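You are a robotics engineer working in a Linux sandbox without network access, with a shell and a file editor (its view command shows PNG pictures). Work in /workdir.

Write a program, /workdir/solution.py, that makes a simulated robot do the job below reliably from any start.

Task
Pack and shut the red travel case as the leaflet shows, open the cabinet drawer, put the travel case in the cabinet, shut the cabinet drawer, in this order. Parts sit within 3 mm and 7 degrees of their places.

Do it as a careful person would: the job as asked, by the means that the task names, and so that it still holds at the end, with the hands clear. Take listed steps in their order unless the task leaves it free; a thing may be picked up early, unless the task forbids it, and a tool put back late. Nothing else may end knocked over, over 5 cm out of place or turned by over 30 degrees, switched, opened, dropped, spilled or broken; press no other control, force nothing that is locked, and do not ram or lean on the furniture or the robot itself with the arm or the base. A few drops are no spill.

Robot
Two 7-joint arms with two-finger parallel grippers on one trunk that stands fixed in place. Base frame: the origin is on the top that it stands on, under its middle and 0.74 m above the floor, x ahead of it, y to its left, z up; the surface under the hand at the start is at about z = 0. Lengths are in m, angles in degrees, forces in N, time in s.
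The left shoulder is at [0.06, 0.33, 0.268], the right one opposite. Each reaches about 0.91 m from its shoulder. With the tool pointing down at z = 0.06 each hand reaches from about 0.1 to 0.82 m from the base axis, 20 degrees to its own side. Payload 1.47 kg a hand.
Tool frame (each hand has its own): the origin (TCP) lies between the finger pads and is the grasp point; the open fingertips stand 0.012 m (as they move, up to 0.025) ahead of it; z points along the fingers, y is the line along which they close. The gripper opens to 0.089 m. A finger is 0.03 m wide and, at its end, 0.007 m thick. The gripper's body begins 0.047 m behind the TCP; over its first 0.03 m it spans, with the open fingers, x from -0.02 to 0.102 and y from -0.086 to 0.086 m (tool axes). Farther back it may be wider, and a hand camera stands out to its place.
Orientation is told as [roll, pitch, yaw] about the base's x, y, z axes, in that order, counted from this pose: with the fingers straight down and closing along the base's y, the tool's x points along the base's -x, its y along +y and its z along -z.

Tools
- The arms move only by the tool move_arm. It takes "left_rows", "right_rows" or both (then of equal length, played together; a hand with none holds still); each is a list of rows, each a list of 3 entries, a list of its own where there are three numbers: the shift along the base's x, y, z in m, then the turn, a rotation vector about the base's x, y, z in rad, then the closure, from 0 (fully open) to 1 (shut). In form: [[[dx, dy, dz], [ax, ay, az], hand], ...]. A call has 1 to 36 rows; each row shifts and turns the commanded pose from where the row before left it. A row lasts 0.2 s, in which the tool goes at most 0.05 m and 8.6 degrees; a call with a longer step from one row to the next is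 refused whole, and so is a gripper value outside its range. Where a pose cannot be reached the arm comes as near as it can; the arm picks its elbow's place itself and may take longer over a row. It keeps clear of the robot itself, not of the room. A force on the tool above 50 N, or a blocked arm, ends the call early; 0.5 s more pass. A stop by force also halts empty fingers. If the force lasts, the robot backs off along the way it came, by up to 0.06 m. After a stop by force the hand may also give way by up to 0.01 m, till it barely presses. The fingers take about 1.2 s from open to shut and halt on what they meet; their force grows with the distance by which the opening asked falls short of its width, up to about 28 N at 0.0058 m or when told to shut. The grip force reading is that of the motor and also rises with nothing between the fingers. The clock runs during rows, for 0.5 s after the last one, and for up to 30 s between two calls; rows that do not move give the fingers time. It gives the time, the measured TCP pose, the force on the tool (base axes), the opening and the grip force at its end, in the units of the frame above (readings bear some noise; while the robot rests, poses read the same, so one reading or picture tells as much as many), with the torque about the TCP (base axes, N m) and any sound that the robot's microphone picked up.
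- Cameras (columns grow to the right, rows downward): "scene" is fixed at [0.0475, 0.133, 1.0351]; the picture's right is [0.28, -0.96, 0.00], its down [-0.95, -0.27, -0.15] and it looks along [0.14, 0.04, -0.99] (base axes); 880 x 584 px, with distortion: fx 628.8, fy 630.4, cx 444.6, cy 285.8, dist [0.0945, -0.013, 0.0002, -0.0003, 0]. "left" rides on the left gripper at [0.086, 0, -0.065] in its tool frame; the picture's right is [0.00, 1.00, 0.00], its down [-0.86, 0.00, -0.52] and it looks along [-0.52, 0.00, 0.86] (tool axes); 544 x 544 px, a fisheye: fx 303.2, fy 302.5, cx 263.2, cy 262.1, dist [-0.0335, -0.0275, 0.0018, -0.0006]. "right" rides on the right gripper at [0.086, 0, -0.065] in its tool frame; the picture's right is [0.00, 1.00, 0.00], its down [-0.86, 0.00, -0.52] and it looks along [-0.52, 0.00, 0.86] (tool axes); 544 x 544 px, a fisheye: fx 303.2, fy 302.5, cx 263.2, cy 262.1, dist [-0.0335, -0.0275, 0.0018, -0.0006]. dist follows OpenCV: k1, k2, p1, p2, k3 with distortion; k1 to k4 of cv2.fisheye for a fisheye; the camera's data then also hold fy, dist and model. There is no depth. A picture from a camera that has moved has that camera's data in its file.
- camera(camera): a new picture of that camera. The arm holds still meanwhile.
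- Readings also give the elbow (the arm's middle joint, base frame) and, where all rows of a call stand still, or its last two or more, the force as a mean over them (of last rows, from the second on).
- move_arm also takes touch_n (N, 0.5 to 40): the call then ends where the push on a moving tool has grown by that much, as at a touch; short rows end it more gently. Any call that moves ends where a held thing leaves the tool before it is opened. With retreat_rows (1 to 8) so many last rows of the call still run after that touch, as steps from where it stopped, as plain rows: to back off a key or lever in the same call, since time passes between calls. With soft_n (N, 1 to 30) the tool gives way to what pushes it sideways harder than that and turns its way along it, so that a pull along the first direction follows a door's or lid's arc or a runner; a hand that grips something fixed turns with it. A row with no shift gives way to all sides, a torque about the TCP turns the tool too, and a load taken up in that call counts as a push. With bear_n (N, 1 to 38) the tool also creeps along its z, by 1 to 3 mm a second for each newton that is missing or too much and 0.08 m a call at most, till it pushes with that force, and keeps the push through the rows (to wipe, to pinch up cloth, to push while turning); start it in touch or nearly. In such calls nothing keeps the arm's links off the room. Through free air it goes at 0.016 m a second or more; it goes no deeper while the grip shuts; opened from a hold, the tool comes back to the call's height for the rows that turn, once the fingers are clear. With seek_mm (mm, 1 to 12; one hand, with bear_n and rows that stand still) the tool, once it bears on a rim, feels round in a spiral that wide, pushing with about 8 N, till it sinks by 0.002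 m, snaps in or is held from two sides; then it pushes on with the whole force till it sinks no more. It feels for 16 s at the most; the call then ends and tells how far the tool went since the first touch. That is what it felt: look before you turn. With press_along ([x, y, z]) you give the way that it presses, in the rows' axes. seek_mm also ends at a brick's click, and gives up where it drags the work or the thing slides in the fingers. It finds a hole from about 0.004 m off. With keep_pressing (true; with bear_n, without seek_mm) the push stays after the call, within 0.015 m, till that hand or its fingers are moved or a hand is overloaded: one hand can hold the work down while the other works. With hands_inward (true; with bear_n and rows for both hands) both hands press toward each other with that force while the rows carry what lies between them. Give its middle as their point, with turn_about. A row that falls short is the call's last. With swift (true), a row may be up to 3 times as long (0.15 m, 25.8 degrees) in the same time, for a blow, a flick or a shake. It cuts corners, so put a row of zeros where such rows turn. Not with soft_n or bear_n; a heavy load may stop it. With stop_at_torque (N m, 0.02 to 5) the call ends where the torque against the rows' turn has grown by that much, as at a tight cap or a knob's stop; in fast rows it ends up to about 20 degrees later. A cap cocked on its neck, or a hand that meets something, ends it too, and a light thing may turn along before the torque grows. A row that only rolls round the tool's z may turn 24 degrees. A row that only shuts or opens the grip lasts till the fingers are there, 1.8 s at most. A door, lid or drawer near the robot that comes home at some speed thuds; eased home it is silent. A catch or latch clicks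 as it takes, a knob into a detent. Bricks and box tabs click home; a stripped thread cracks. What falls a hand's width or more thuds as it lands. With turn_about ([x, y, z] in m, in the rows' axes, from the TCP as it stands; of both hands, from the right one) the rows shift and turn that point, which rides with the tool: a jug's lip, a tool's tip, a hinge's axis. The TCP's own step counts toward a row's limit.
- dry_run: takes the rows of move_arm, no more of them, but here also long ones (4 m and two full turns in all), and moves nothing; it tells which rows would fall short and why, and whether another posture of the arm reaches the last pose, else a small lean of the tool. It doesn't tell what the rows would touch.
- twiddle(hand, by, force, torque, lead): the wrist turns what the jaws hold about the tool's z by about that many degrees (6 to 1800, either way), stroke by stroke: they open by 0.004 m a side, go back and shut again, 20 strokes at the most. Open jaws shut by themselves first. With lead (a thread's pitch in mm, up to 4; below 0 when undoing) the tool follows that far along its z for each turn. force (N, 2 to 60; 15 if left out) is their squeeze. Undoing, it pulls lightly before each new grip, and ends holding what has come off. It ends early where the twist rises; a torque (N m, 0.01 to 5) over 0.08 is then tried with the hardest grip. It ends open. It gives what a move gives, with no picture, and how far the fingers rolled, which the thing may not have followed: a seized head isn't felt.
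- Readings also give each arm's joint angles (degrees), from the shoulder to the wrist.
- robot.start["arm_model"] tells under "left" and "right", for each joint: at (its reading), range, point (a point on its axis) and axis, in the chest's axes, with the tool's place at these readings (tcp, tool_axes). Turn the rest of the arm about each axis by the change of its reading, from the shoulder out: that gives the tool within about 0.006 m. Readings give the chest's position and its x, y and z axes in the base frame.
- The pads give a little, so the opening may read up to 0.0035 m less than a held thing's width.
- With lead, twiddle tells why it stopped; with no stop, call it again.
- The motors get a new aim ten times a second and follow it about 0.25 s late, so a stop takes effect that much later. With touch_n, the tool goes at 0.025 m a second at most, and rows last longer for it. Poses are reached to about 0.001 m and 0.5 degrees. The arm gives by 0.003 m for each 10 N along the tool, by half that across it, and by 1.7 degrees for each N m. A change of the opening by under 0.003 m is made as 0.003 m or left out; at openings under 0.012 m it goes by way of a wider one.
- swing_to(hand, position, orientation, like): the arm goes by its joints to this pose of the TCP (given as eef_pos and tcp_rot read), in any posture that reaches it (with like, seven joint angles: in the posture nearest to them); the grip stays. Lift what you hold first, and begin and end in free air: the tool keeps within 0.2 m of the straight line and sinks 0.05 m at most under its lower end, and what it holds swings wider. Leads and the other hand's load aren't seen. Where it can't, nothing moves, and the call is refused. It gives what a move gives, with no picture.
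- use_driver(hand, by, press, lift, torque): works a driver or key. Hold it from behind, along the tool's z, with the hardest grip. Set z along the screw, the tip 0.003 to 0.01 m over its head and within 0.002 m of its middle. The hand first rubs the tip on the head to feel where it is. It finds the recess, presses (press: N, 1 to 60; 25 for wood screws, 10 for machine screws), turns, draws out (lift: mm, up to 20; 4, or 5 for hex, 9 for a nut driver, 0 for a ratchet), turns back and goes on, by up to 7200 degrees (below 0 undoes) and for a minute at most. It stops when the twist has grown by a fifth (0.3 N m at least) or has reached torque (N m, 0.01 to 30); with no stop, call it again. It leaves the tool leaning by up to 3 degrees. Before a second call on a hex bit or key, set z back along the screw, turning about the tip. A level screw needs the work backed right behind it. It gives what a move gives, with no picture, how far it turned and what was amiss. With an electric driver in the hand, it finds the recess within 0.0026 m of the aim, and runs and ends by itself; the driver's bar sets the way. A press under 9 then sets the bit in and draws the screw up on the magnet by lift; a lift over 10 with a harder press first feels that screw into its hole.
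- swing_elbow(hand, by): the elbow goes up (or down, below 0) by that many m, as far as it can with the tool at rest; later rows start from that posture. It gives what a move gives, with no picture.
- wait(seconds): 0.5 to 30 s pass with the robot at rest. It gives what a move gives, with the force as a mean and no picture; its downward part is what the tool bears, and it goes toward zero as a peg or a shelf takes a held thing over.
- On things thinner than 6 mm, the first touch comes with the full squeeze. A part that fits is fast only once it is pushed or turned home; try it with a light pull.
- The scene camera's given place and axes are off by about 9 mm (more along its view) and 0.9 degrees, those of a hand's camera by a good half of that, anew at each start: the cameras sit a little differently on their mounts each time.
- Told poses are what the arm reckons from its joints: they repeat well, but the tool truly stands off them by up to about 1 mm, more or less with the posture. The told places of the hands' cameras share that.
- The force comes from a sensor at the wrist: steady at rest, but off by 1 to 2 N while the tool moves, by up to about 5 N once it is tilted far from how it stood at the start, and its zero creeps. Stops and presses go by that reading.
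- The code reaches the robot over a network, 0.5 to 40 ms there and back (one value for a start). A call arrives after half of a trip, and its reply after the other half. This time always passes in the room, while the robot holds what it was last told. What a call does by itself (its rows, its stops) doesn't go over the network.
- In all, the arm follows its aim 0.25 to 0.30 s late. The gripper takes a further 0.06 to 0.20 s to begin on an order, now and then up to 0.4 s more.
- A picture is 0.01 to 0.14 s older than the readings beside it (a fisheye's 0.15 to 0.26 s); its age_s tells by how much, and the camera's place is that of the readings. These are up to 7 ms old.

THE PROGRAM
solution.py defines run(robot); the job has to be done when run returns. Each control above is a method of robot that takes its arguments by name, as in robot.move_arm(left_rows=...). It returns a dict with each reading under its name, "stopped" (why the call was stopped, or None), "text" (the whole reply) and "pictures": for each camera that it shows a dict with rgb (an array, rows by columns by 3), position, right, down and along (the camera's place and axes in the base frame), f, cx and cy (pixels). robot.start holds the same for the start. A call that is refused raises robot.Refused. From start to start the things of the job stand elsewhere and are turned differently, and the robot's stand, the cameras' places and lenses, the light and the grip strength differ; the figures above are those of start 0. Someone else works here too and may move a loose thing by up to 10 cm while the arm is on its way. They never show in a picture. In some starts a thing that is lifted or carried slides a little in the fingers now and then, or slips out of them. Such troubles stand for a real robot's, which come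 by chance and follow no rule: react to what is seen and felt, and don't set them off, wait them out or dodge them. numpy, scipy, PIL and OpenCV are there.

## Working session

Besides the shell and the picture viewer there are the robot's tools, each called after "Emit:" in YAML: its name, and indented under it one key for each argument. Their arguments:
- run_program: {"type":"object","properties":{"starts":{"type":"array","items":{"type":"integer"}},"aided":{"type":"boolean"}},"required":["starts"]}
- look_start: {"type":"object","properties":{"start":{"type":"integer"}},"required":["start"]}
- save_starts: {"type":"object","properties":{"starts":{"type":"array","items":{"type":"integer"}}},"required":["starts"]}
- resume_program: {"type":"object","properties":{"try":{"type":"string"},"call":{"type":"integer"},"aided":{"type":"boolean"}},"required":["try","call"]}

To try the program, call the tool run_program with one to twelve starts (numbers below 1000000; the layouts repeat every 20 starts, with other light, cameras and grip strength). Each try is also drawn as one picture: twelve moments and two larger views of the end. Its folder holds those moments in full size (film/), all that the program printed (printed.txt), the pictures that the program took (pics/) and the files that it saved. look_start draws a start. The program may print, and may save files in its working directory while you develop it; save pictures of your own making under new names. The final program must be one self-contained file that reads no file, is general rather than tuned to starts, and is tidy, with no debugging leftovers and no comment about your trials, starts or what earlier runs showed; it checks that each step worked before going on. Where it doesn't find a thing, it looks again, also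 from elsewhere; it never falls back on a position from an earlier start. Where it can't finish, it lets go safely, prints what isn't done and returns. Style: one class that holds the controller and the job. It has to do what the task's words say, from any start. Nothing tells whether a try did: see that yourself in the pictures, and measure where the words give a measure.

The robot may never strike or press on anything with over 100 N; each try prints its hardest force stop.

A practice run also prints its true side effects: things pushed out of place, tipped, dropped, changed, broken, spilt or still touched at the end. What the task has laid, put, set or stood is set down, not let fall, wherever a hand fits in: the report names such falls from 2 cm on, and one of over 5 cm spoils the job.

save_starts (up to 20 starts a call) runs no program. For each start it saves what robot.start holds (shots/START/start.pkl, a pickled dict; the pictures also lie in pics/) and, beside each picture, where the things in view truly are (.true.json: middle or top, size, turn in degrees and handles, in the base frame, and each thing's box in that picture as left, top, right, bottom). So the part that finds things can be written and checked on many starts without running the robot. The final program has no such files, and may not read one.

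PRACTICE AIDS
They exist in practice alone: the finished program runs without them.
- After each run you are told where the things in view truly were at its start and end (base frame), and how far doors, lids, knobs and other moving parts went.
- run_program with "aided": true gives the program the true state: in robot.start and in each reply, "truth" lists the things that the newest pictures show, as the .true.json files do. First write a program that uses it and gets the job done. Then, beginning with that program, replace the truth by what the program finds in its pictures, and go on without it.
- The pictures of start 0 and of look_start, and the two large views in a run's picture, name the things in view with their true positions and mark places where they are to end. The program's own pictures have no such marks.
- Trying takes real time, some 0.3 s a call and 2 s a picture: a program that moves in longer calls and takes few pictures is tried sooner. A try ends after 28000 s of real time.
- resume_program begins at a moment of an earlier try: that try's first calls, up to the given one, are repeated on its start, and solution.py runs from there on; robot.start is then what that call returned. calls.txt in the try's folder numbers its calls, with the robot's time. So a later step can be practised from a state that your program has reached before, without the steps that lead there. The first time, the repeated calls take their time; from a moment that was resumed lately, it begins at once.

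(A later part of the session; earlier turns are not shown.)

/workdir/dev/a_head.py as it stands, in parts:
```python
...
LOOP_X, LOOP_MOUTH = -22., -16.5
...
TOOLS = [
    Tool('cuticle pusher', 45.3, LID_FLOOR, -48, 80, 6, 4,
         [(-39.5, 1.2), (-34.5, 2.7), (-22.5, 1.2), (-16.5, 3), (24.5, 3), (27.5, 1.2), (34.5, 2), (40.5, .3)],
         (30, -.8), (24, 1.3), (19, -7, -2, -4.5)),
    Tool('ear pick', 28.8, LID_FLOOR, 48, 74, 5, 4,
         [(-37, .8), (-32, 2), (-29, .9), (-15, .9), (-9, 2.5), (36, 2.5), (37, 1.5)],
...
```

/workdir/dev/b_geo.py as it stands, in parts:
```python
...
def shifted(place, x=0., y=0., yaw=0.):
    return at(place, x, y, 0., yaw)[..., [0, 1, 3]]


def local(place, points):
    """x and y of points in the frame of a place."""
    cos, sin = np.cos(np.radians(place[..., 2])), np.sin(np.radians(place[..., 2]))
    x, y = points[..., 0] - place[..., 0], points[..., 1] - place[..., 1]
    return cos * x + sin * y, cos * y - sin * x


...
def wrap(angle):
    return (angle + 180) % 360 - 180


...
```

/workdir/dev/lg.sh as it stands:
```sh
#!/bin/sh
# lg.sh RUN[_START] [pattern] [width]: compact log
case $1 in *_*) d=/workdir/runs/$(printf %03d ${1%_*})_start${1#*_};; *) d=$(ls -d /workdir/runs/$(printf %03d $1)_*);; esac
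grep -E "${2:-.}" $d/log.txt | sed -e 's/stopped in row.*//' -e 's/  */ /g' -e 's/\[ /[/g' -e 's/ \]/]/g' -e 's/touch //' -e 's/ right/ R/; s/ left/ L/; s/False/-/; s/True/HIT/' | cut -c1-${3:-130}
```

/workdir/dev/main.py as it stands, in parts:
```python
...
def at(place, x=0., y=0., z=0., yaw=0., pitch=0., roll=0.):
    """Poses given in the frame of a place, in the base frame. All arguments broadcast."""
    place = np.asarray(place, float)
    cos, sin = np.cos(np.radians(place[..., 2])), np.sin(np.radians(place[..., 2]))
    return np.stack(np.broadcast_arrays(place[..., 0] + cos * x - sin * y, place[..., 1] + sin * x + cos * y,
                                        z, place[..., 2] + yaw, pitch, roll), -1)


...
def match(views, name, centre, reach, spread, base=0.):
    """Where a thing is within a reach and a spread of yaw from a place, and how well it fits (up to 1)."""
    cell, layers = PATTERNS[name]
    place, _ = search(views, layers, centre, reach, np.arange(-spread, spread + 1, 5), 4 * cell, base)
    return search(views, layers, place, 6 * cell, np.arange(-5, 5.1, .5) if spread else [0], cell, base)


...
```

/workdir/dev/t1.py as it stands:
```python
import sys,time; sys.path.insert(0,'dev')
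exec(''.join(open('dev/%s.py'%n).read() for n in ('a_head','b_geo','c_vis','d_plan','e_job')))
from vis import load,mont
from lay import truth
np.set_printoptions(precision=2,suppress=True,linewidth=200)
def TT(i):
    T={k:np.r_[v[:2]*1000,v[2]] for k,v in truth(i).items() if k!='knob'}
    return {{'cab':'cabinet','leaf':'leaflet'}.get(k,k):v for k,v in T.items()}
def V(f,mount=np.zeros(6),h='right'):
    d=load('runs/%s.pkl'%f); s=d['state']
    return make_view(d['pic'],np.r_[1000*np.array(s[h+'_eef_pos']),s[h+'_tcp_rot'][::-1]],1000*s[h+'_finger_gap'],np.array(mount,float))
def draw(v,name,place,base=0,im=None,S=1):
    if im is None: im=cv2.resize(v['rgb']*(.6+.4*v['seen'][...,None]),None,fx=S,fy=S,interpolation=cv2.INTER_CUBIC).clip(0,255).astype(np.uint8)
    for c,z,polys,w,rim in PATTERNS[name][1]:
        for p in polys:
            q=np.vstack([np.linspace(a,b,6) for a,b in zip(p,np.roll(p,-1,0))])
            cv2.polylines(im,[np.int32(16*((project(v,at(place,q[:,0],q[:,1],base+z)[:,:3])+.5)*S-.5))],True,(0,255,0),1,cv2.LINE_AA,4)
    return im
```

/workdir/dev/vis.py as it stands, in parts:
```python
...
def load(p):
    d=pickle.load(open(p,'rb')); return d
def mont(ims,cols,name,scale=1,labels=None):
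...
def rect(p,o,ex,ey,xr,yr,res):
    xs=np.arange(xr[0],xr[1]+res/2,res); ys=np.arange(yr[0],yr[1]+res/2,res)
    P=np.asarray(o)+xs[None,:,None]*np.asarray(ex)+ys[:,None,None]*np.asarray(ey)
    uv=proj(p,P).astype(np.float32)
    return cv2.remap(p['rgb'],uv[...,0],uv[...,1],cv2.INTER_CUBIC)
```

```bash
cd /workdir && cat > dev/chk.py <<'E'
# chk.py RUN..: true lie of the tools in the last picture of the open case; notable log lines
import sys,glob,pickle,re,numpy as np
exec(open('dev/a_head.py').read()); exec(open('dev/b_geo.py').read())
for a in sys.argv[1:]:
    a=a.split('_')
    for d in sorted(glob.glob('runs/%03d_start%s'%(int(a[0]),a[1] if len(a)>1 else '*'))):
        s=''
        for f in sorted(glob.glob(d+'/v*.pkl'))[::-1]:
            T=pickle.load(open(f,'rb'))[-1]; l=T.get('travel case lid')
            if l and l['centre'][2]<.0075:
                g=lambda v: np.r_[1000*np.array(v['centre'][:2]),v['yaw']]; h=shifted(g(T['travel case']),0,29.3)
                for t in TOOLS:
                    v=[v for k,v in T.items() if k.endswith(t.name)][0]; x,y=local(h,g(v)); e=np.hypot(x-LOOP_X,y-t.lane); w=wrap(v['yaw']-h[2])
                    s+=' (%.1f %.1f %d%s)%s'%(x-LOOP_X,y-t.lane,w,' t%d'%v['tilt'] if v.get('tilt',0)>4 else '','!!' if e>2.6 or abs(w)>6 else '')
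                break
        log=open(d+'/log.txt').read()
        print(d[5:],s,'drag',log.count('  drag '),'pics',log.count('  pic '),'real',re.findall(r'real (\d+)',log)[-1], 'SND' if 'thud' in log else '')
E
python dev/chk.py 67 66; grep -n "50\.\|above 50\|force" runs/067_start29/log.txt | grep -v "match\|pic\|fit" | cut -c1-220 | head; echo; dev/lg.sh 67_24 | grep -B12 -A6 "out of reach"
```

```text
067_start17  (-1.2 0.7 1) (-0.2 -0.5 -4) (-1.4 0.4 2) (-0.2 -1.1 1) (-0.4 0.1 1) (0.1 -0.2 0) drag 0 pics 66 real 505 
067_start21  (1.3 0.2 -1) (0.7 -1.1 0) (1.3 0.6 1) (1.4 -1.1 0) (1.5 -0.7 0) (0.7 -0.9 0) drag 1 pics 109 real 813 SND
067_start24  (0.1 1.1 -1) (0.1 -0.8 0) (0.8 0.8 1) (1.5 -0.7 -1) (0.1 -0.3 0) (0.8 -0.5 -1) drag 0 pics 77 real 612 
067_start25  (-1.0 1.1 0) (0.9 -0.0 0) (0.6 0.9 0) (1.6 0.7 0) (0.5 -1.1 0) (1.3 1.6 -1) drag 1 pics 75 real 591 
067_start27  (-1.7 0.3 -3) (-0.1 -0.3 0) (-1.0 0.6 2) (-0.7 -0.4 0) (-0.0 -0.2 0) (0.0 -0.5 0) drag 0 pics 76 real 634 SND
067_start29  (0.0 0.4 -2) (0.0 -1.1 0) (1.0 0.4 1) (0.0 -0.0 0) (1.0 -1.0 0) (1.0 -0.5 0) drag 0 pics 88 real 741 
067_start35  (-0.3 0.4 -1) (1.7 -0.7 0) (1.4 0.2 1) (1.1 -1.5 0) (1.3 -1.8 0) (2.2 -0.5 0) drag 0 pics 90 real 715 SND
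067_start56  (1.6 1.0 -1) (2.2 -0.3 0) (0.9 0.7 2) (0.0 -0.2 0) (-0.1 -1.2 0) (0.7 -0.1 0) drag 0 pics 73 real 669 
066_start12  (0.3 0.3 -3) (-1.2 -0.9 0) (1.4 0.8 0) (1.6 -0.7 -1) (0.7 -1.0 0) (0.1 -0.6 0) drag 0 pics 80 real 618 SND
066_start15  (-0.3 0.4 -1) (1.7 -0.7 -1) (1.4 0.2 2) (2.4 0.1 0) (2.6 -0.2 0) (2.2 -0.5 0) drag 0 pics 86 real 697 SND
066_start17  (-216.9 -317.5 -142 t180)!! (11.7 -177.6 2)!! (35.9 17.0 31 t179)!! (15.7 -264.3 2)!! (13.3 -135.4 2)!! (11.0 -87.6 2)!! drag 0 pics 99 real 429 
066_start19  (0.7 0.5 -1) (1.1 -0.7 0) (1.1 0.2 1) (1.7 -0.2 0) (1.4 0.8 0) (-0.8 -0.6 0) drag 0 pics 82 real 680 
49:  plan_table  (array([ 330., -180., -110.]), array([207., -34., -50.]))
56:    touch right True [ 328.3 -264.6   34.2   69.6    0.     0.2] off [0.  0.1 2.2] F [0.3 0.7 0.5] gap 6.8  stopped in row 6 (right hand): the force on the tool changed
64:    touch right False [ 250.  -194.1   32.6   -0.1    0.     0.1] off [ 0.  -0.1  0.6] F [0.  0.  0.5] gap 62.0  
65:    closed right [ 250.1 -194.    32.6    0.     0.     0.2] gap 40.0 grip 27.6 F [-0.2  0.2  0.5]
84:    touch right True [ 292.1 -203.    29.5 -110.     0.2    0.2] off [ 0.3 -0.2  5.1] F [0.5 0.2 0.6] gap 0.0  stopped in row 8 (right hand): the force on the tool changed
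115:   TRUE cuticle pusher [170. -65.  20.] -50.0 tilt 0
118:    touch right True [186.6 -87.4  43.3 -49.9  -0.1   0. ] off [-0.6 -0.5  5.1] F [0.4 0.1 0.4] gap 20.0  stopped in row 6 (right hand): the force on the tool changed
126:    touch right False [ 350.8 -244.3   39.5 -112.7   -6.8    0.1] off [-0.1  0.7  0.2] F [0.8 0.2 1.1] gap 6.0  
136:    touch left True [ 355.8 -100.1   32.6 -107.6  -24.9    0.1] off [0.3 0.5 5.5] F [-0.7 -0.7  0.4] gap 58.0  stopped in row 10 (left hand): the force on the tool changed
139:    touch right True [ 343.4 -232.7   32.5  162.6    0.2   -0.1] off [ 0.1 -0.8  0. ] F [0.8 0.3 1. ] gap 0.0  stopped in row 8 (right hand): the force on the tool changed

 DRY R hand would fall short: row 11 (row 11: the arm would meet the other arm; short by 0.031 m and 0.0 degrees; no clear posture
 dry run fails R [246.9 16.5 101. -179.6 0. 0.] [195.2 123.8 71.6 -219.6 18. 0.]
 DRY R hand would fall short: row 16 (row 16: the arm would meet the other arm; short by 0.007 m and 1.0 degrees; no clear posture
 dry run fails R [246.9 16.5 71.6 -179.6 0. 0.] [195.2 123.8 71.6 -219.6 18. 0.]
 DRY R hand would fall short: row 8 (row 8: the arm would meet the other arm; short by 0.004 m and 2.0 degrees; no clear posture r
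 dry run fails R [246.9 16.5 56. -179.6 0. 0.] [195.2 123.8 71.6 -219.6 18. 0.]
 DRY R hand would fall short: row 8 (row 8: the arm would meet the other arm; short by 0.004 m and 2.0 degrees; no clear posture r
 dry run fails R [246.9 16.5 56. -179.6 0. 0.] [195.2 123.8 71.6 -219.6 18. 0.]
 DRY R hand would fall short: row 9, 10, 11 (row 9: the arm would meet the other arm; short by 0.004 m and 2.0 degrees; no clear p
 dry run fails R [246.9 16.5 56. -179.6 0. 0.] [195.2 123.8 71.6 -219.6 18. 0.]
 DRY R hand would fall short: row 11 (row 11: the arm would meet the other arm; short by 0.004 m and 2.0 degrees; no clear posture
 dry run fails R [246.9 16.5 71.6 -179.6 0. 0.] [211.5 137.7 71.6 -239.6 18. 0.]
pack the tweezers: the R arm stopped: out of reach
== 10 pack the tweezers call 546 t=760 real 440
 DRY R hand would fall short: row 2 (row 2: the arm would meet the other arm; short by 0.004 m and 0.0 degrees; no clear posture r
 dry run fails R [212.5 134.2 71.6 -238.5 17.7 -0.2] [210.5 137.1 71.6 121.5 18. 0.]
 DRY R hand would fall short: row 3 (row 3: the arm would meet the other arm; short by 0.014 m and 0.0 degrees; no clear posture r
 dry run fails R [212.5 134.2 86.6 -238.5 17.7 -0.2] [210.5 137.1 71.6 121.5 18. 0.]
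 DRY R hand would fall short: row 3 (row 3: the arm would meet the other arm; short by 0.023 m and 0.0 degrees; no clear posture r
```

```bash
cd /workdir && cat > dev/t14.py <<'E'
# final lie_of vs truth per tool
import sys,glob,re,numpy as np
np.set_printoptions(precision=1,suppress=True,linewidth=200)
R={}
for a in sys.argv[1:]:
  for d in sorted(glob.glob('runs/%03d_start*'%int(a))):
    L=open(d+'/log.txt').read().split('\n'); last={}; n={}
    for l in L:
        if 'true lie' in l: t=np.array(l.split('[')[1].strip(' ]').split(),float)
        m=re.match(r'  lie_of (.*) \[(.*)\]',l)
        if m: last[m[1]]=(np.array(m[2].split(),float),t); n[m[1]]=n.get(m[1],0)+1
    print(d[5:],' | '.join('%d: %.1f/%.1f'%(n[k],v[0][0]+22,v[1][0]+22) for k,v in last.items()))
    for k,v in last.items(): R.setdefault(k,[]).append(np.r_[v[0][0]+22,v[1]-v[0]])
for k,v in R.items(): print(k,'seen',np.mean(v,0)[0].round(1),'true-seen',np.mean(v,0)[1:],np.std(v,0)[1:])
E
python dev/t14.py 66 67; grep -n "stopped in\|stopped:" runs/067_start29/log.txt | grep -v "force on the tool changed" | cut -c1-250; grep -c . runs/067_start29/calls.txt; grep -h "thud" runs/067_start{27,35}/log.txt | cut -c1-250
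```

```text
066_start12 3: -0.4/-1.1 | 4: -1.6/-2.0 | 4: 1.2/1.4 | 3: 0.8/0.9 | 4: 0.4/0.0 | 4: 0.4/0.1
066_start15 3: -0.8/-0.3 | 4: 0.8/1.7 | 4: 0.4/1.4 | 4: 1.6/1.7 | 3: 1.6/2.6 | 5: 1.6/2.2
066_start17 
066_start19 2: 1.2/0.8 | 4: 1.2/1.7 | 2: 1.2/1.4 | 3: 0.8/1.5 | 4: 1.6/1.7 | 5: -0.4/-0.4
067_start17 2: -1.6/-0.3 | 2: 0.0/0.1 | 2: -1.2/-1.3 | 2: -0.8/-0.6 | 2: 0.0/0.1 | 3: -0.4/0.1
067_start21 3: 1.6/1.9 | 4: 0.8/1.8 | 3: 1.6/0.6 | 4: 1.6/1.7 | 4: 1.2/1.5 | 5: 1.2/0.7
067_start24 2: 0.8/-1.0 | 4: 0.4/1.0 | 3: 0.8/0.0 | 4: 1.6/1.3 | 2: 0.4/0.0 | 4: 1.2/1.0
067_start25 3: -1.2/-1.2 | 2: 0.4/1.2 | 3: 0.0/0.0 | 2: 1.2/1.2 | 4: 0.0/-0.1 | 4: 1.2/1.3
067_start27 3: -2.0/-1.5 | 3: 0.0/0.0 | 2: -1.2/-0.3 | 2: -0.8/-1.0 | 2: 0.4/-0.2 | 3: 0.4/0.8
067_start29 3: 0.8/1.1 | 4: 0.4/1.3 | 2: 1.2/0.9 | 4: 0.0/0.0 | 4: 0.4/0.1 | 5: 1.2/1.1
067_start35 3: 0.0/-0.4 | 4: 1.2/1.3 | 5: 1.6/1.4 | 4: 0.8/1.3 | 4: 0.8/1.9 | 5: 2.0/2.2
067_start56 3: 0.8/0.8 | 2: 1.2/1.7 | 2: 0.4/0.8 | 3: -0.4/-0.4 | 2: -0.4/-0.1 | 3: 0.8/0.7
cuticle pusher seen -0.1 true-seen [-0.  -0.4  0.1] [0.8 0.4 0.5]
ear pick seen 0.4 true-seen [ 0.5 -0.5  0. ] [0.4 0.3 0.3]
nail file seen 0.5 true-seen [ 0.  -0.5 -0. ] [0.6 0.3 0.3]
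fingernail clipper seen 0.6 true-seen [ 0.1 -0.7 -0.3] [0.3 0.5 0.4]
toenail clipper seen 0.6 true-seen [ 0.1 -0.9 -0.4] [0.5 0.3 0.7]
tweezers seen 0.8 true-seen [ 0.1 -0.7 -0.2] [0.3 0.6 0.4]
140:    touch right True [ 356.4 -211.3   33.   162.5   -0.1    0.1] off [ -6.9 -13.    0.1] F [-0.1  0.   0.4] gap 0.0  stopped in row 16 (right hand): the force on the tool change
879
    touch left True [269.6 257.4  55.2  16.3  -9.9  19.9] off [-2.  -1.3  0.1] F [ 1.8 -2.9 -0.2] gap 21.6 ['heard: thud'] stopped in row 9 (left hand): the force on the tool changed 
    touch right False [327.8 234.8  56.1  24.8 -10.    0. ] off [-2.9 -1.6  0.3] F [-3.3 -3.7  2.6] gap 21.6 ['heard: thud'] 
```

```bash
cd /workdir && awk '{ if (match($0,/F \[[^]]*\]/)) { s=substr($0,RSTART+3,RLENGTH-4); n=split(s,a," "); m=0; for(i=1;i<=n;i++) m+=a[i]*a[i]; if (m>100) print NR": "substr($0,1,220) } }' runs/067_start29/log.txt; dev/lg.sh 67_29 "==|REFUSED|stroke|MOVED"; ls runs/067_start29 | grep -v pkl
```

```text
== 0 find the things call 0 t=0 real 0
== 1 calibrate the R hand's camera call 8 t=17 real 35
== 2 make room to work call 40 t=63 real 65
 MOVED caset [-52 -85 0] 155
 MOVED pushk [71 127 0] 40; pickb [49 189 0] 40; filep [63 148 0] 40; clipf [78 107 0] 40; twees [41 209 0] 40; clipt [56 168 0] 4
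 MOVED caset [2 83 0] 0
== 3 feel the height of the case call 111 t=176 real 138
== 4 calibrate the L hand's camera call 118 t=186 real 144
== 5 pack the cuticle pusher call 153 t=239 real 173
 MOVED pushk [120 -141 21] -60
 MOVED caset [1 3 0] 2; pushk [77 7 -32] -4
 MOVED pushk [11 16 0] 1
 MOVED pushk [6 13 0] 4
== 6 pack the ear pick call 230 t=360 real 233
 MOVED pickb [52 -197 24] -57
 MOVED caset [3 1 0] 1; pushk [3 3 0] 1; pickb [66 13 -35] 0
 MOVED pickb [7 21 0] 1
== 7 pack the nail file call 325 t=509 real 309
 MOVED filep [106 -155 23] -56
 MOVED filep [47 11 -34] 4
 MOVED filep [7 30 0] -4
== 8 pack the fingernail clipper call 373 t=580 real 346
 MOVED clipf [151 -120 19] -57
 MOVED clipf [26 29 -32] 1
 MOVED clipf [9 24 0] 0
 MOVED clipf [1 3 0] 0
== 9 pack the toenail clipper call 463 t=715 real 418
 MOVED clipt [81 -176 19] -57
 MOVED clipt [-9 28 -32] -2
 MOVED clipt [8 29 0] 2
== 10 pack the tweezers call 557 t=854 real 490
 MOVED twees [28 -230 20] -58
 MOVED twees [11 36 -33] 0
 MOVED twees [2 7 0] 0
 MOVED twees [7 22 -1] 1
== 11 shut the case call 677 t=1035 real 583
 MOVED caset [-3 -42 0] 109; pushk [-103 37 0] 109; pickb [-86 13 0] 109; filep [-71 -6 0] 109; clipf [-48 -40 0] 109; twees [-30 
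 MOVED pushk [0 -91 9] 6; pickb [-1 -55 9] 2; filep [-2 -25 9] 0
== 12 clear the drawer's way call 740 t=1133 real 640
== 13 open the drawer call 748 t=1150 real 648
 stroke L
 MOVED drawc [-134 -13 0] 0
== 14 put the case in the drawer call 786 t=1193 real 682
 MOVED caset [-71 402 23] 94; pushk [-32 401 23] 94; pickb [-48 381 23] 94; filep [-63 365 23] 94; clipf [-65 363 23] 94; twees [-
== 15 shut the drawer call 813 t=1239 real 707
 stroke L
 MOVED caset [134 13 0] -1; pushk [135 13 0] 0; pickb [134 13 0] 0; filep [134 13 0] 0; clipf [135 14 0] -1; twees [134 14 0] 0; c
== 16 tidy up call 854 t=1292 real 741
 MOVED restt [-60 -160 0] -40
calls.txt
film
film.png
log.txt
marks.txt
pics
printed.txt
solution.py
states.txt
```

```bash
cd /workdir && sed -n 134,150p runs/067_start29/log.txt | cut -c1-330; echo; grep -B8 -A3 thud runs/067_start27/log.txt | cut -c1-200;  echo; grep -B8 -A3 thud runs/067_start35/log.txt | cut -c1-200; cat runs/067_start29/printed.txt | tail -3
```

```text
  lie_of cuticle pusher [11.3 41.4 -7. ]
    closed right [ 342.2 -230.9   47.8  162.6    0.2   -0.1] gap 0.0 grip 23.2 F [ 0.3 -0.3  0. ]
    touch left True [ 355.8 -100.1   32.6 -107.6  -24.9    0.1] off [0.3 0.5 5.5] F [-0.7 -0.7  0.4] gap 58.0  stopped in row 10 (left hand): the force on the tool changed
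  pic 27 right [ 342.  -230.9   47.8  162.6    0.2   -0.1] j [-26 -15  51 162  24  28  19] t=305
    fit case (array([ 331.7, -178.9, -107.4]), 51)
    touch right True [ 343.4 -232.7   32.5  162.6    0.2   -0.1] off [ 0.1 -0.8  0. ] F [0.8 0.3 1. ] gap 0.0  stopped in row 8 (right hand): the force on the tool changed
    touch right True [ 356.4 -211.3   33.   162.5   -0.1    0.1] off [ -6.9 -13.    0.1] F [-0.1  0.   0.4] gap 0.0  stopped in row 16 (right hand): the force on the tool change
    swing right [-23 -23  47 156  25  42  20] [  9 -16  13 157   5  39  34] 
    MOVED pushk [11 16  0] 1
  pic 28 right [ 317.7 -169.    71.4  162.3   18.2   -0.1] j [  5 -23  38 170  -4  18  64] t=328
    match case [ 333.2 -177.3 -107.4] d [-2.  1.  0.] 0.54
    fit case (array([ 332.9, -178.1, -106.9]), 96)
    true lie [-7.  44.9 -6. ]
    match cuticle pusher [ 378.1 -185.1 -112.9] d [-6.4 -0.  -6. ] 0.58
  lie_of cuticle pusher [-6.4 45.3 -6. ]
    touch left True [ 355.9 -100.8   33.4 -106.8  -25.2   -0.2] off [-0.5 -0.2  6.3] F [-1.2 -0.6  0.4] gap 58.0  stopped in row 10 (left hand): the force on the tool changed
  pic 29 right [ 355.4 -215.6   47.7  163.3    0.1   -0.2] j [  7  -7  14 160   4  26  34] t=342

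    swing left [-13 -18 -45 133 -15  61  13] [-56 -12  -5 133  -1  59   1] 
  pic 73 left [ 209.8  199.1  244.9 -118.2   18.1   -0.2] j [ -9 -80  43 152  26  94  69] t=1109
    match cabinet [379.6 296.9 -73. ] d [ 0. -2.  0.] 0.90
    fit cabinet (array([381.3, 296.5, -73. ]), 42)
    match drawer [171.5 235.5 -73. ] d [ -3.  -52.5   0. ] 0.84
    touch left False [143.2 219.5  54.9  16.8 -10.   20.1] off [ 0.2  0.1 -0.2] F [-0.5 -0.5 -0.2] gap 45.1  
    closed left [143.5 218.8  55.4  16.7 -10.   19.9] gap 21.6 grip 24.0 F [ 0.  -2.8 -0.3]
    touch left False [263.4 255.2  55.2  16.2  -9.8  19.9] off [ 1.3 -0.6  0.1] F [-1.7 -6.5 -0.3] gap 21.6  
    touch left True [269.6 257.4  55.2  16.3  -9.9  19.9] off [-2.  -1.3  0.1] F [ 1.8 -2.9 -0.2] gap 21.6 ['heard: thud'] stopped in row 9 (left hand): the force on the tool changed 
  stroke  left
    MOVED caset [126  38   0] 0; pushk [126  38   0] 0; pickb [125  38   0] 0; clipf [125  38   0] -1; twees [126  39   0] 0; clipt [126  38   0] -1; drawc [126  39   0] 0
  pic 74 left [358.4 289.5 246.   16.7  18.    0.6] j [  35  -21  -27  131   -2   84 -152] t=1140

== 15 shut the drawer call 805 t=1232 real 699
  pic 87 left [304.2 160.9 245.6 -84.7  18.    0.1] j [ 16 -26  23 136  -3  80 133] t=1236
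    match cabinet [435.7 285.5 -65. ] d [0. 0. 0.] 0.93
    fit cabinet (array([436. , 285.4, -65.1]), 43)
    match drawer [234.5 194.5 -65.1] d [ -2.5 -55.    0. ] 0.86
    touch right False [206.3 177.2  56.   24.7 -10.1   0.1] off [-0.2 -1.5  0.2] F [ 0.3 -0.2  0.6] gap 44.8  
    closed right [205.4 177.7  56.   24.7 -10.2   0.1] gap 21.6 grip 27.9 F [-0.5  2.8  0.5]
    touch right False [319.9 231.2  56.   24.8 -10.   -0.1] off [-1.7 -1.   0.2] F [-1.9 -2.6  1.8] gap 21.6  
    touch right False [327.8 234.8  56.1  24.8 -10.    0. ] off [-2.9 -1.6  0.3] F [-3.3 -3.7  2.6] gap 21.6 ['heard: thud'] 
  stroke  right
    MOVED caset [122  57   0] 0; pushk [123  57   0] 0; pickb [123  57   0] 0; filep [122  57   0] 0; clipf [123  57   0] 0; twees [123  57   0] 0; clipt [123  56   0] 0; drawc [122  57   0] 0
  pic 88 right [409.  213.7 245.6 -35.1  17.8   0. ] j [ 50  37   1  62  17  81 -96] t=1276
Done.
```

```bash
cd /workdir && grep "swing" runs/067_start29/log.txt | cut -c1-200; grep -n "touch" runs/067_start29/log.txt | grep -o "stopped in row.*" | sed 's/row [0-9]*//' | sort | uniq -c; awk 'NR>1{ if ($2-p>9) print } {p=$2}' runs/067_start29/calls.txt | head -20; grep -n -i "stop\|force" runs/067_start29/calls.txt | head
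```

```text
    swing right [  74  -27  -53  114  -22   83 -153] [ 38 -48   1 142  -8  74  41] 
    swing left [  28   -2    3  102    0   79 -147] [ 21 -58   1 147  -4  77  23] 
    swing right [ 58 -53 -63 166 -35  54 -76] [  35  -35  -34  168   -2   46 -101] 
    swing right [  77  -12  -64  145    4   50 -129] [  14   -5   -1  145   17   52 -140] 
    swing right [-27 -35  46 163  34  48  98] [ -1 -27  17 165  11  41 115] 
    swing right [  65  -16  -67  146   -4   54 -135] [  10   -6  -12  145   11   55 -149] 
    swing left [  0 -24 -56 133 -23  63  18] [-42 -13 -18 133  -5  59   4] 
    swing left [ 15  47  47  84 -17  60 -80] [  46   37    3   83   18   61 -101] 
    swing right [-23 -23  47 156  25  42  20] [  9 -16  13 157   5  39  34] 
    swing right [  70   -2  -51  140   11   56 -149] [  22   -1   -3  140   13   56 -151] 
    swing left [ 164   68 -125  157   38   83   99] [121  34 -78 147  -6  83  96] stopped (left hand): the force on the tool passed its limit at 50 N (the readings are from after the stop); the comman
    swing left [ 175  107 -120  161   52  102   43] [ 46 -54  25 167   2  66  95] 
    swing left [ -2 -23 -54 132 -21  63  17] [-55 -13  -6 133  -1  59   0] 
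     18 stopped in  (left hand): the force on the tool changed
      1 stopped in  (right hand): the force on the tool change
     15 stopped in  (right hand): the force on the tool changed
```

```bash
cd /workdir && n=$(grep -n "passed its limit" runs/067_start29/log.txt | cut -d: -f1); sed -n "$((n-22)),$((n+14))p" runs/067_start29/log.txt | cut -c1-260; grep -h "swing" runs/06[67]*/log.txt | awk -F'[][]' '{n=split($2,a," "); if (a[1]>100||a[1]<-100||a[3]>95||a[3]<-95) print}' | cut -c1-150
```

```text
    DRY right hand would fall short: row 31, 32, 33, 34, 35, 36 (row 31: the arm would meet the other arm; short by 0.005 m and 0.0 degrees; no clear posture reaches the last pose from here; it does with the tool turned by [15.0, 2.0, 3.0] degrees about the ba
    dry run fails right [ 210. -610.  300. -242.    0.    0.] [ 139.2  182.5  135.1 -174.    10.     0. ]
    touch left False [281.5 193.3  55.6   6.  -10.1  19.9] off [-0.2 -0.   0.5] F [-0.8  0.  -0.2] gap 44.8  
    closed left [281.9 192.   55.2   5.9 -10.1  19.8] gap 22.0 grip 28.0 F [-0.4 -3.  -0.2]
    touch left False [155.1 179.1  55.3   5.8 -10.1  19.7] off [ 1.7 -0.8  0.2] F [ 2.7 -1.5 -0.3] gap 22.0  
    touch left False [147.4 178.6  55.4   5.7 -10.   19.7] off [ 1.9 -0.4  0.3] F [ 4.6 -2.7  0.1] gap 22.0  
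  stroke  left
    MOVED drawc [-134  -13    0] 0
  pic 81 left [304.  221.4 245.8  25.8  17.8  -0.1] j [  56  -37  -34  140   -5   82 -123] t=1193
    match cabinet [396.6 209.5 -84. ] d [-0. -4.  0.] 0.57
    fit cabinet (array([397. , 209.5, -84.3]), 28)
    match drawer [177.4 184.6 -84.3] d [  3. -55.   0.] 0.85
== 14 put the case in the drawer call 786 t=1193 real 682
  pic 82 left [301.1 220.9 245.8  25.8  17.8  -0.1] j [  56  -38  -34  141   -5   82 -123] t=1196
    match cabinet [395.  209.3 -84.3] d [-0. -2.  0.] 0.56
    fit cabinet (array([396.7, 209.5, -84.5]), 27)
    match drawer [176.4 191.5 -84.5] d [ -3. -55.   0.] 0.83
  pic 83 left [ 368.3 -203.3  120.2    6.    17.9    0.1] j [  71   44  -25   73   33   78 -134] t=1202
    match shut case [ 307.3 -206.1    1.2] d [0. 3. 0.] 0.90
    touch left False [ 302.3 -206.9   29.  -178.7   12.1    0. ] off [-0.5 -0.7 -0.5] F [-0.5  0.4  0. ] gap 75.2  
    closed left [ 302.3 -207.1   29.2 -178.7   12.1    0. ] gap 56.0 grip 27.3 F [-0.4  0.2  0. ]
    touch left True [236.3 189.3  52.5 -84.5  11.9   0.1] off [ 0.5 -0.3  1.5] F [-0.8 -0.1  0.2] gap 56.0  stopped in row 23 (left hand): the force on the tool changed
    swing left [ 164   68 -125  157   38   83   99] [121  34 -78 147  -6  83  96] stopped (left hand): the force on the tool passed its limit at 50 N (the readings are from after the stop); the commanded pose is now the measured one
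    MOVED caset [-71 402  23] 94; pushk [-32 401  23] 94; pickb [-48 381  23] 94; filep [-63 365  23] 94; clipf [-65 363  23] 94; twees [-49 381  23] 94; clipt [-32 400  23] 93
  pic 84 left [ 185.6  158.   165.5 -144.5   18.5    0. ] j [ 175  107 -120  161   52  102   43] t=1239
    match shut case [ 235.8  194.7 -264.5] d [1. 0. 0.] 0.93
== 15 shut the drawer call 813 t=1239 real 707
    swing left [ 175  107 -120  161   52  102   43] [ 46 -54  25 167   2  66  95] 
  pic 85 left [ 195.2  159.8  245.6 -145.    17.8   -0.1] j [ 43 -56  20 156  -1  79  89] t=1248
    match cabinet [394.7 209.3 -83.5] d [-0. -2.  1.] 0.73
    fit cabinet (array([396.2, 209.7, -84.1]), 40)
    match drawer [176.  189.8 -84.1] d [ -3. -55.   0.] 0.87
    DRY right hand would fall short: row 26, 27, 28 (row 26: the arm would meet the robot's body; short by 0.021 m and 2.0 degrees; another posture of the arm reaches the last pose)
    dry run fails right [ 210.  -610.   150.1 -242.     0.     0. ] [ 269.   196.5  135.1 -174.1   10.     0. ]
    DRY right hand would fall short: row 26, 27, 28, 29 (row 26: the arm would meet the robot's body; short by 0.011 m and 1.0 degrees; another posture of the arm reaches the last pose)
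    dry run fails right [ 210.  -610.   200.1 -242.     0.     0. ] [ 269.   196.5  135.1 -174.1   10.     0. ]
    DRY right hand would fall short: row 27, 28, 29, 30 (row 27: the arm would meet the other arm; short by 0.089 m and 0.0 degrees; another posture of the arm reaches the last pose)
    swing left [-47 -39 109 114  23  54  83] [ 72  16  -2 114 -21  54 115] 
    swing right [105 -56 -74 155 -43  56 -64] [  48  -19  -13  157   19   45 -113] 
    swing left [-33 -13  96 139  -7  40 100] [ 79   1 -16 139 -25  43 113] 
    swing right [118  -4 -76 140  -5  42   1] [ 65   0 -23 140   0  42  -2] 
    swing right [137  27 -65 130 -18  63 -50] [ 72  12   1 128 -40  74 -32] 
    swing right [123 -44 -69 159 -79  95 -27] [ 57 -15  -7 162 -61  60 -38] 
    swing right [126 -28 -84 141 -37  50  34] [ 66  -3 -24 143  -1  41   8] 
    swing right [137  31 -65 128 -14  64 -52] [ 73  14   1 125 -38  76 -32] 
    swing right [-51 -34 110 105  34  65 127] [ 96  17 -29 107   9  57 144] 
    swing right [124  10 -56 132  13  41 -42] [ 81   6 -13 132   2  41 -34] 
    swing left [-30 -15  97 139  -4  39  98] [ 82   2 -16 138 -25  43 113] 
    swing left [ 164   68 -125  157   38   83   99] [121  34 -78 147  -6  83  96] stopped (left hand): the force on the tool passed its limit at 50 N 
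    swing left [ 175  107 -120  161   52  102   43] [ 46 -54  25 167   2  66  95] 
    swing right [103 -49 -72 157 -36  51 -70] [  50  -19  -13  159   18   44 -113] 
    swing right [136  22 -59 130 -20  67 -44] [ 77  12   1 128 -37  76 -30] 
    swing right [ 101  -13  -66  148    8   39 -103] [  50   -5  -14  148   24   42 -115] 
    swing right [102   3 -51 138   4  39  -2] [ 54   2  -4 138   0  39   0] 
    swing right [109  10 -68 134  13  44 -14] [ 51   3 -10 135   0  43  -4] 
```

```bash
cd /workdir && python - <<'E'
import json
d=json.load(open('shots/3/pics/000_scene.true.json'))
print({k:v for k,v in d.items() if k!='things'})
for t in d['things']: print({k:v for k,v in t.items() if k!='box'})
E
ls start0/pics shots/3/pics
```

```text
{'time_s': 0.0}
{'name': 'travel case', 'centre': [0.315, 0.017, 0.007], 'size': [0.14, 0.056, 0.013], 'yaw': 7.0, 'tilt': 0, 'foot_top_z': [0.0, 0.013]}
{'name': 'knurled cuticle pusher', 'centre': [0.314, -0.146, 0.02], 'size': [0.08, 0.006, 0.004], 'yaw': -121.0, 'tilt': 0, 'foot_top_z': [0.018, 0.022]}
{'name': 'brass ear pick', 'centre': [0.396, -0.196, 0.02], 'size': [0.074, 0.005, 0.004], 'yaw': -121.0, 'tilt': 0, 'foot_top_z': [0.018, 0.022]}
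{'name': 'pocket nail file', 'centre': [0.341, -0.163, 0.02], 'size': [0.08, 0.009, 0.004], 'yaw': -121.0, 'tilt': 0, 'foot_top_z': [0.018, 0.022]}
{'name': 'fingernail clipper', 'centre': [0.286, -0.129, 0.021], 'size': [0.052, 0.01, 0.007], 'yaw': -121.0, 'tilt': 0, 'foot_top_z': [0.018, 0.025]}
{'name': 'slant tweezers', 'centre': [0.423, -0.213, 0.021], 'size': [0.078, 0.008, 0.005], 'yaw': -121.0, 'tilt': 0, 'foot_top_z': [0.018, 0.023]}
{'name': 'toenail clipper', 'centre': [0.368, -0.179, 0.022], 'size': [0.062, 0.012, 0.007], 'yaw': -121.0, 'tilt': 0, 'foot_top_z': [0.018, 0.025]}
{'name': 'cabinet drawer', 'centre': [0.47, 0.379, 0.034], 'handles': [[0.389, 0.371, 0.044]], 'moves': 'slides', 'axis': [-0.99, -0.11, 0.0], 'now': 0.0, 'shut_open': [0.0, 0.135]}
{'name': 'tool rest', 'centre': [0.355, -0.171, 0.009], 'size': [0.08, 0.2, 0.018], 'yaw': -121.0, 'tilt': 0, 'foot_top_z': [0.0, 0.018]}
{'name': 'manicure leaflet', 'centre': [0.603, -0.066, 0.133], 'size': [0.42, 0.193, 0.265], 'yaw': -94.0, 'tilt': 0, 'foot_top_z': [0.0, 0.265]}
{'name': 'toenail clipper elastic', 'centre': [0.296, -0.001, 0.008], 'moves': 'slides', 'axis': [0.0, 0.0, 1.0], 'now': -0.0, 'shut_open': [0.0, 0.004]}
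{'name': 'slant tweezers elastic', 'centre': [0.294, 0.016, 0.007], 'moves': 'slides', 'axis': [0.0, 0.0, 1.0], 'now': -0.0, 'shut_open': [0.0, 0.004]}
{'name': 'fingernail clipper elastic', 'centre': [0.292, 0.031, 0.007], 'moves': 'slides', 'axis': [0.0, 0.0, 1.0], 'now': -0.0, 'shut_open': [0.0, 0.004]}
{'name': 'pocket nail file elastic', 'centre': [0.289, 0.056, 0.009], 'moves': 'slides', 'axis': [0.0, 0.0, 1.0], 'now': -0.0, 'shut_open': [0.0, 0.004]}
{'name': 'travel case lid', 'centre': [0.309, 0.075, 0.004], 'handles': [[0.305, 0.102, 0.01]], 'moves': 'turns', 'axis': [-0.99, -0.12, 0.0], 'pivot': [0.312, 0.046, 0.014], 'now': 180.0, 'shut_open': [0.0, 180.0]}
{'name': 'brass ear pick elastic', 'centre': [0.287, 0.072, 0.009], 'moves': 'slides', 'axis': [0.0, 0.0, 1.0], 'now': -0.0, 'shut_open': [0.0, 0.004]}
shots/3/pics:
000_left.json
000_left.png
000_left.true.json
000_right.json
000_right.png
000_right.true.json
000_scene.json
000_scene.png
000_scene.true.json

start0/pics:
000_left.json
000_left.png
000_right.json
000_right.png
000_scene.json
000_scene.png
```

Emit:
look_start:
  start: 13

```text
time: 0.0
left_eef_pos: [0.4217, 0.1902, 0.2412]
left_tcp_rot: [0.0, 0.0, -0.1]
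left_ft_force: [0.0, 0.0, 0.0]
left_wrist_torque: [0.0, 0.0, 0.0]
left_finger_gap: 0.0887
left_grasp_force: 0.0
left_joint angles: [37.9, -16.8, -15.3, 131.3, -4.9, 65.0, -154.8]
left_elbow: [0.0399, 0.363, 0.563]
right_eef_pos: [0.3624, -0.148, 0.3126]
right_tcp_rot: [0.3, 0.0, 0.1]
right_ft_force: [0.0, 0.0, 0.0]
right_wrist_torque: [0.0, 0.0, 0.0]
right_finger_gap: 0.0887
right_grasp_force: 0.0
right_joint angles: [62.3, -27.8, -25.0, 126.7, -11.3, 78.9, -138.1]
right_elbow: [0.036, -0.424, 0.5488]
chest position: [-0.0, -0.0, 0.2679]
chest axes: [[1.0, -0.0002, 0.0], [0.0002, 1.0, 0.0], [0.0, 0.0, 1.0]]
pictures: runs/068_start13/pics/000_scene.png, runs/068_start13/pics/000_right.png, runs/068_start13/pics/000_left.png
```

```bash
cd /workdir && python - <<'E'
import cv2
im=cv2.imread('runs/068_start13/pics/000_scene.png'); print(im.shape)
cv2.imwrite('v/a.png',cv2.resize(im,None,fx=1.8,fy=1.8,interpolation=cv2.INTER_CUBIC))
E
ls runs/068_start13/pics
```

```text
(584, 880, 3)
000_left.json
000_left.png
000_right.json
000_right.png
000_scene.json
000_scene.png
```

View /workdir/v/a.png

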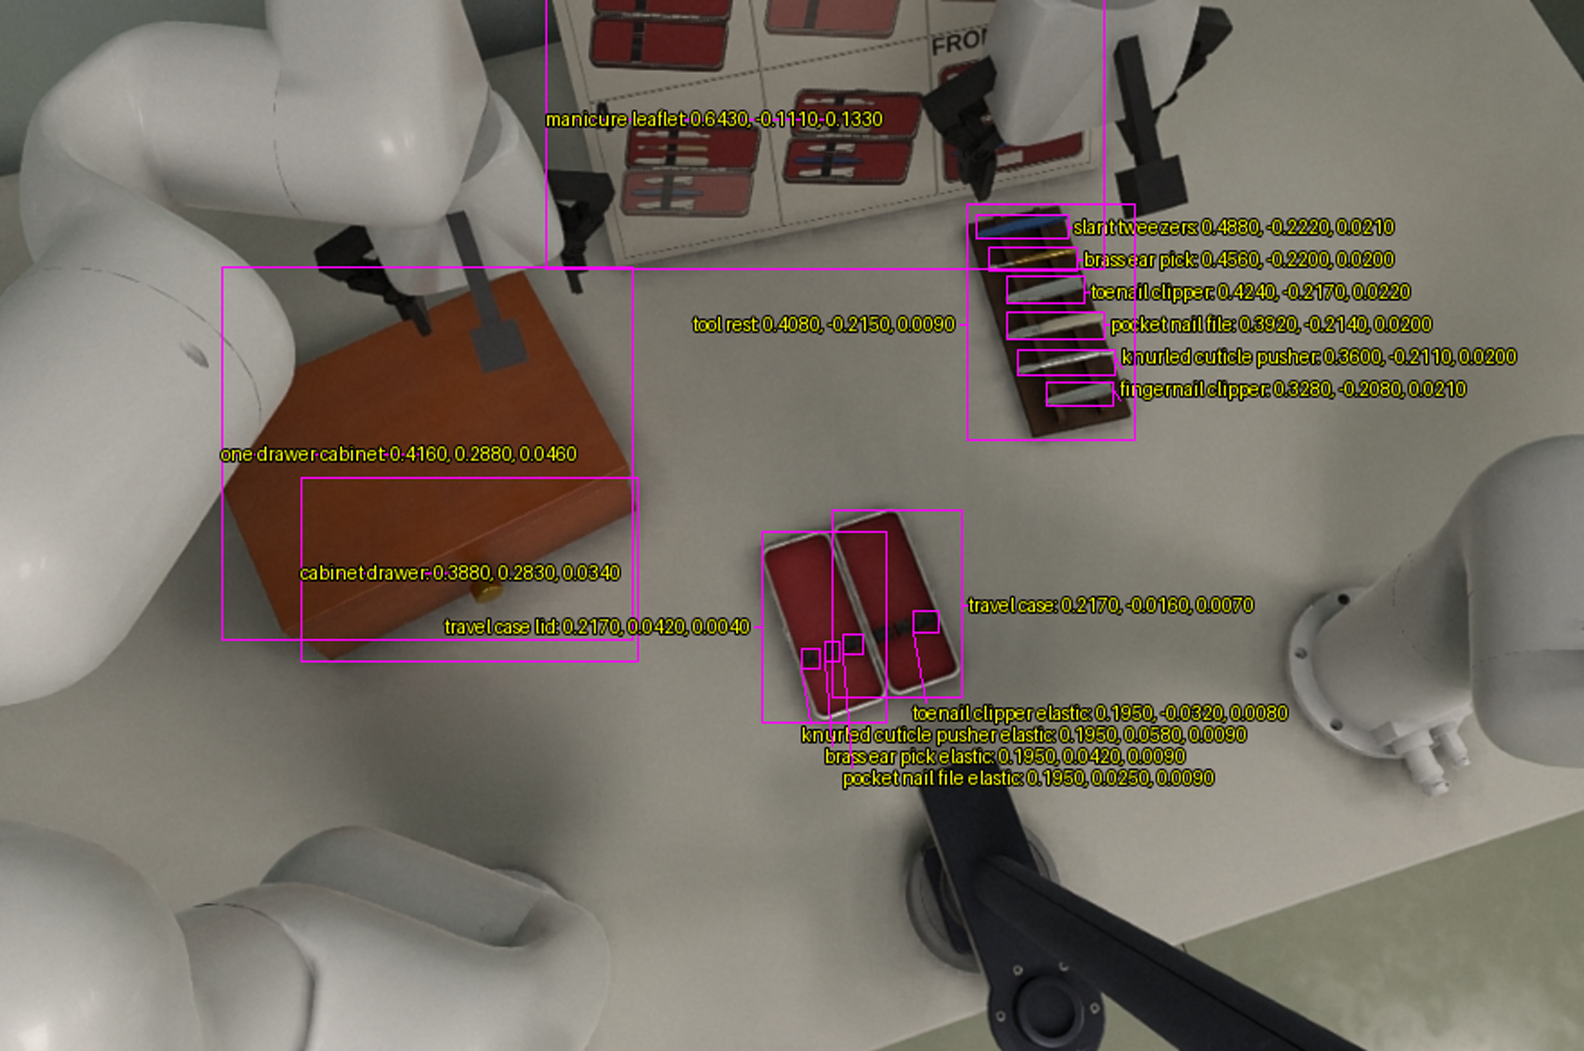

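```bash
cd /workdir && ls runs | head -8; ls runs/002_* runs/003_* | head -70; ls v | head -30; cat dev/vis.py | head -45
```

```text
002_start1
003_start1
004_start1
005_start1
006_start1
007_start1
008_start1
009_start9
runs/002_start1:
pics

runs/003_start1:
calls.txt
case_far.pkl
film
film.png
pics
printed.txt
solution.py
a.png
b.png
lay.png
m0.png
m1.png
import numpy as np, cv2, pickle, glob, json
def load(p):
    d=pickle.load(open(p,'rb')); return d
def mont(ims,cols,name,scale=1,labels=None):
    ims=[im if im.ndim==3 else np.dstack([im]*3) for im in ims]
    H=max(i.shape[0] for i in ims); W=max(i.shape[1] for i in ims)
    out=[]
    for k,im in enumerate(ims):
        o=np.zeros((H,W,3),np.uint8); o[:im.shape[0],:im.shape[1]]=np.clip(im,0,255)
        if scale!=1: o=cv2.resize(o,None,fx=scale,fy=scale,interpolation=cv2.INTER_CUBIC if scale>1 else cv2.INTER_AREA)
        if labels: cv2.putText(o,str(labels[k]),(3,14),0,0.5,(255,255,0),1)
        out.append(o)
    while len(out)%cols: out.append(out[0]*0)
    m=np.vstack([np.hstack(out[r:r+cols]) for r in range(0,len(out),cols)])
    cv2.imwrite(name,m[:,:,::-1])
from scipy.spatial.transform import Rotation as Rot
def Rz(a): return Rot.from_euler('z',a,degrees=True).as_matrix()
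def Ry(a): return Rot.from_euler('y',a,degrees=True).as_matrix()
np.set_printoptions(precision=4,suppress=True,linewidth=200)
def camR(p):
    M=np.array([p['right'],p['down'],p['along']],float); u,_,vt=np.linalg.svd(M); return u@vt
def proj(p,P):
    Q=(np.asarray(P,float)-p['position'])@camR(p).T
    d=p['dist']
    if p['model']=='fisheye':
        r=np.hypot(Q[...,0],Q[...,1])+1e-12; t=np.arctan2(r,Q[...,2]); t2=t*t
        s=t*(1+t2*(d[0]+t2*(d[1]+t2*(d[2]+t2*d[3]))))/r
        x,y=Q[...,0]*s,Q[...,1]*s
    else:
        a,b=Q[...,0]/Q[...,2],Q[...,1]/Q[...,2]; r2=a*a+b*b; s=1+r2*(d[0]+r2*(d[1]+r2*d[4]))
        x=a*s+2*d[2]*a*b+d[3]*(r2+2*a*a); y=b*s+d[2]*(r2+2*b*b)+2*d[3]*a*b
    return np.stack([p['f']*x+p['cx'],p['fy']*y+p['cy']],-1)
def ray(p,uv):
    uv=np.asarray(uv,float); x=(uv[...,0]-p['cx'])/p['f']; y=(uv[...,1]-p['cy'])/p['fy']; d=p['dist']
    rd=np.hypot(x,y)+1e-12; t=rd.copy()
    for _ in range(20):
        t2=t*t; t=rd/(1+t2*(d[0]+t2*(d[1]+t2*(d[2]+t2*d[3]))))
    return np.stack([x/rd*np.sin(t),y/rd*np.sin(t),np.cos(t)],-1)@camR(p)
def rect(p,o,ex,ey,xr,yr,res):
    xs=np.arange(xr[0],xr[1]+res/2,res); ys=np.arange(yr[0],yr[1]+res/2,res)
    P=np.asarray(o)+xs[None,:,None]*np.asarray(ex)+ys[:,None,None]*np.asarray(ey)
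    uv=proj(p,P).astype(np.float32)
    return cv2.remap(p['rgb'],uv[...,0],uv[...,1],cv2.INTER_CUBIC)
```

```bash
cd /workdir && ls runs/00[3-5]_*/*.pkl runs/003_start1/pics | head -40; cat dev/e1.py | head -30
```

```text
runs/003_start1/case_far.pkl
runs/004_start1/case_far.pkl
runs/004_start1/case_far2.pkl
runs/004_start1/case_far3.pkl
runs/004_start1/case_low.pkl
runs/004_start1/case_obl.pkl
runs/004_start1/case_side.pkl
runs/004_start1/case_top.pkl
runs/004_start1/case_top2.pkl
runs/004_start1/rack_a.pkl
runs/004_start1/rack_b.pkl
runs/004_start1/rack_c.pkl
runs/004_start1/rack_d.pkl
runs/004_start1/rack_far.pkl
runs/004_start1/rack_far2.pkl
runs/004_start1/rack_far3.pkl
runs/005_start1/ext1.pkl
runs/005_start1/ext2.pkl
runs/005_start1/ext3.pkl
runs/005_start1/fing0.pkl
runs/005_start1/fing100.pkl
runs/005_start1/fing50.pkl
runs/005_start1/fing70.pkl
runs/005_start1/fing80.pkl
runs/005_start1/fing90.pkl
runs/005_start1/leaf_2.pkl
runs/005_start1/leaf_3.pkl
runs/005_start1/leaf_4.pkl
runs/005_start1/leaf_5.pkl
runs/005_start1/leaf_6.pkl
runs/005_start1/leaf_6b.pkl
runs/005_start1/leaf_6c.pkl
runs/005_start1/leaf_all.pkl
runs/005_start1/side0.pkl
runs/005_start1/side1.pkl
runs/005_start1/side2.pkl
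runs/005_start1/side3.pkl
runs/005_start1/side4.pkl
runs/005_start1/side5.pkl

def run(robot):
    b=B(robot); h='right'
    c=b.T['travel case']; cy=c['yaw']; cc=np.array(c['centre'])
    mid=cc+Rz(cy)@[0,0.029,0]
    r=b.go('left',[0.3,0.4,0.3])
    def look(pt,yaw,d,pitch=31,name=None):
        R=ori(yaw,pitch)
        al=R@np.array([-0.52,0,0.86]); cam=np.array(pt)-al*d
        b.go(h,cam-R@np.array([0.086,0,-0.065]),R,tail=1); b.show(h,name); b.pic(h,name)
    look(mid,cy,0.25,name='case_far')
    look(mid,cy,0.15,name='case_top')
    look(mid+Rz(cy)@[-0.022,0,0],cy,0.11,pitch=0,name='case_obl')
    look(mid+Rz(cy)@[-0.022,0,0.0],cy,0.10,pitch=-25,name='case_low')
    look(mid,cy,0.25,name='case_far2')
    look(mid,cy+90,0.15,name='case_top2')
    look(mid+[0,0,0.0],cy+90,0.10,pitch=-25,name='case_side')
    f=b.T['pocket nail file']; fy=f['yaw']; m=np.array(f['centre'])+Rz(fy)@[0,0.016,0]
    look(mid,cy+90,0.25,name='case_far3')
    look(m,fy+90,0.25,name='rack_far')
    look(m,fy,0.2,name='rack_far2')
    look(m+Rz(fy)@[0,0.048,0],fy,0.14,name='rack_a')
    look(m+Rz(fy)@[0,-0.048,0],fy,0.14,name='rack_b')
    look(m+Rz(fy)@[0,0.048,0],fy,0.11,pitch=-20,name='rack_c')
    look(m+Rz(fy)@[0,-0.048,0],fy,0.11,pitch=-20,name='rack_d')
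    look(m,fy+90,0.3,name='rack_far3')
```

```bash
cd /workdir && cat > /tmp/lf.py <<'E'
exec(open('dev/t1.py').read())
import vis
L=TT(1)['leaflet']; ims=[]
for n in ('leaf_6','leaf_6b','leaf_6c'):
    p=load('runs/005_start1/%s.pkl'%n)['pic']
    o=at(L,0,-96.5,0)[:3]; ex=at(L,1,-96.5,0)[:3]-o; ey=-(at(L,0,-96.5+.47,.88)[:3]-o)
    im=vis.rect(p,o/1000,ex,ey,(.06,.21),(-.125,-.02),.0002); ims.append(im)
mont(ims,2,'v/a.png')
E
python /tmp/lf.py
```

```text
(no output)
```

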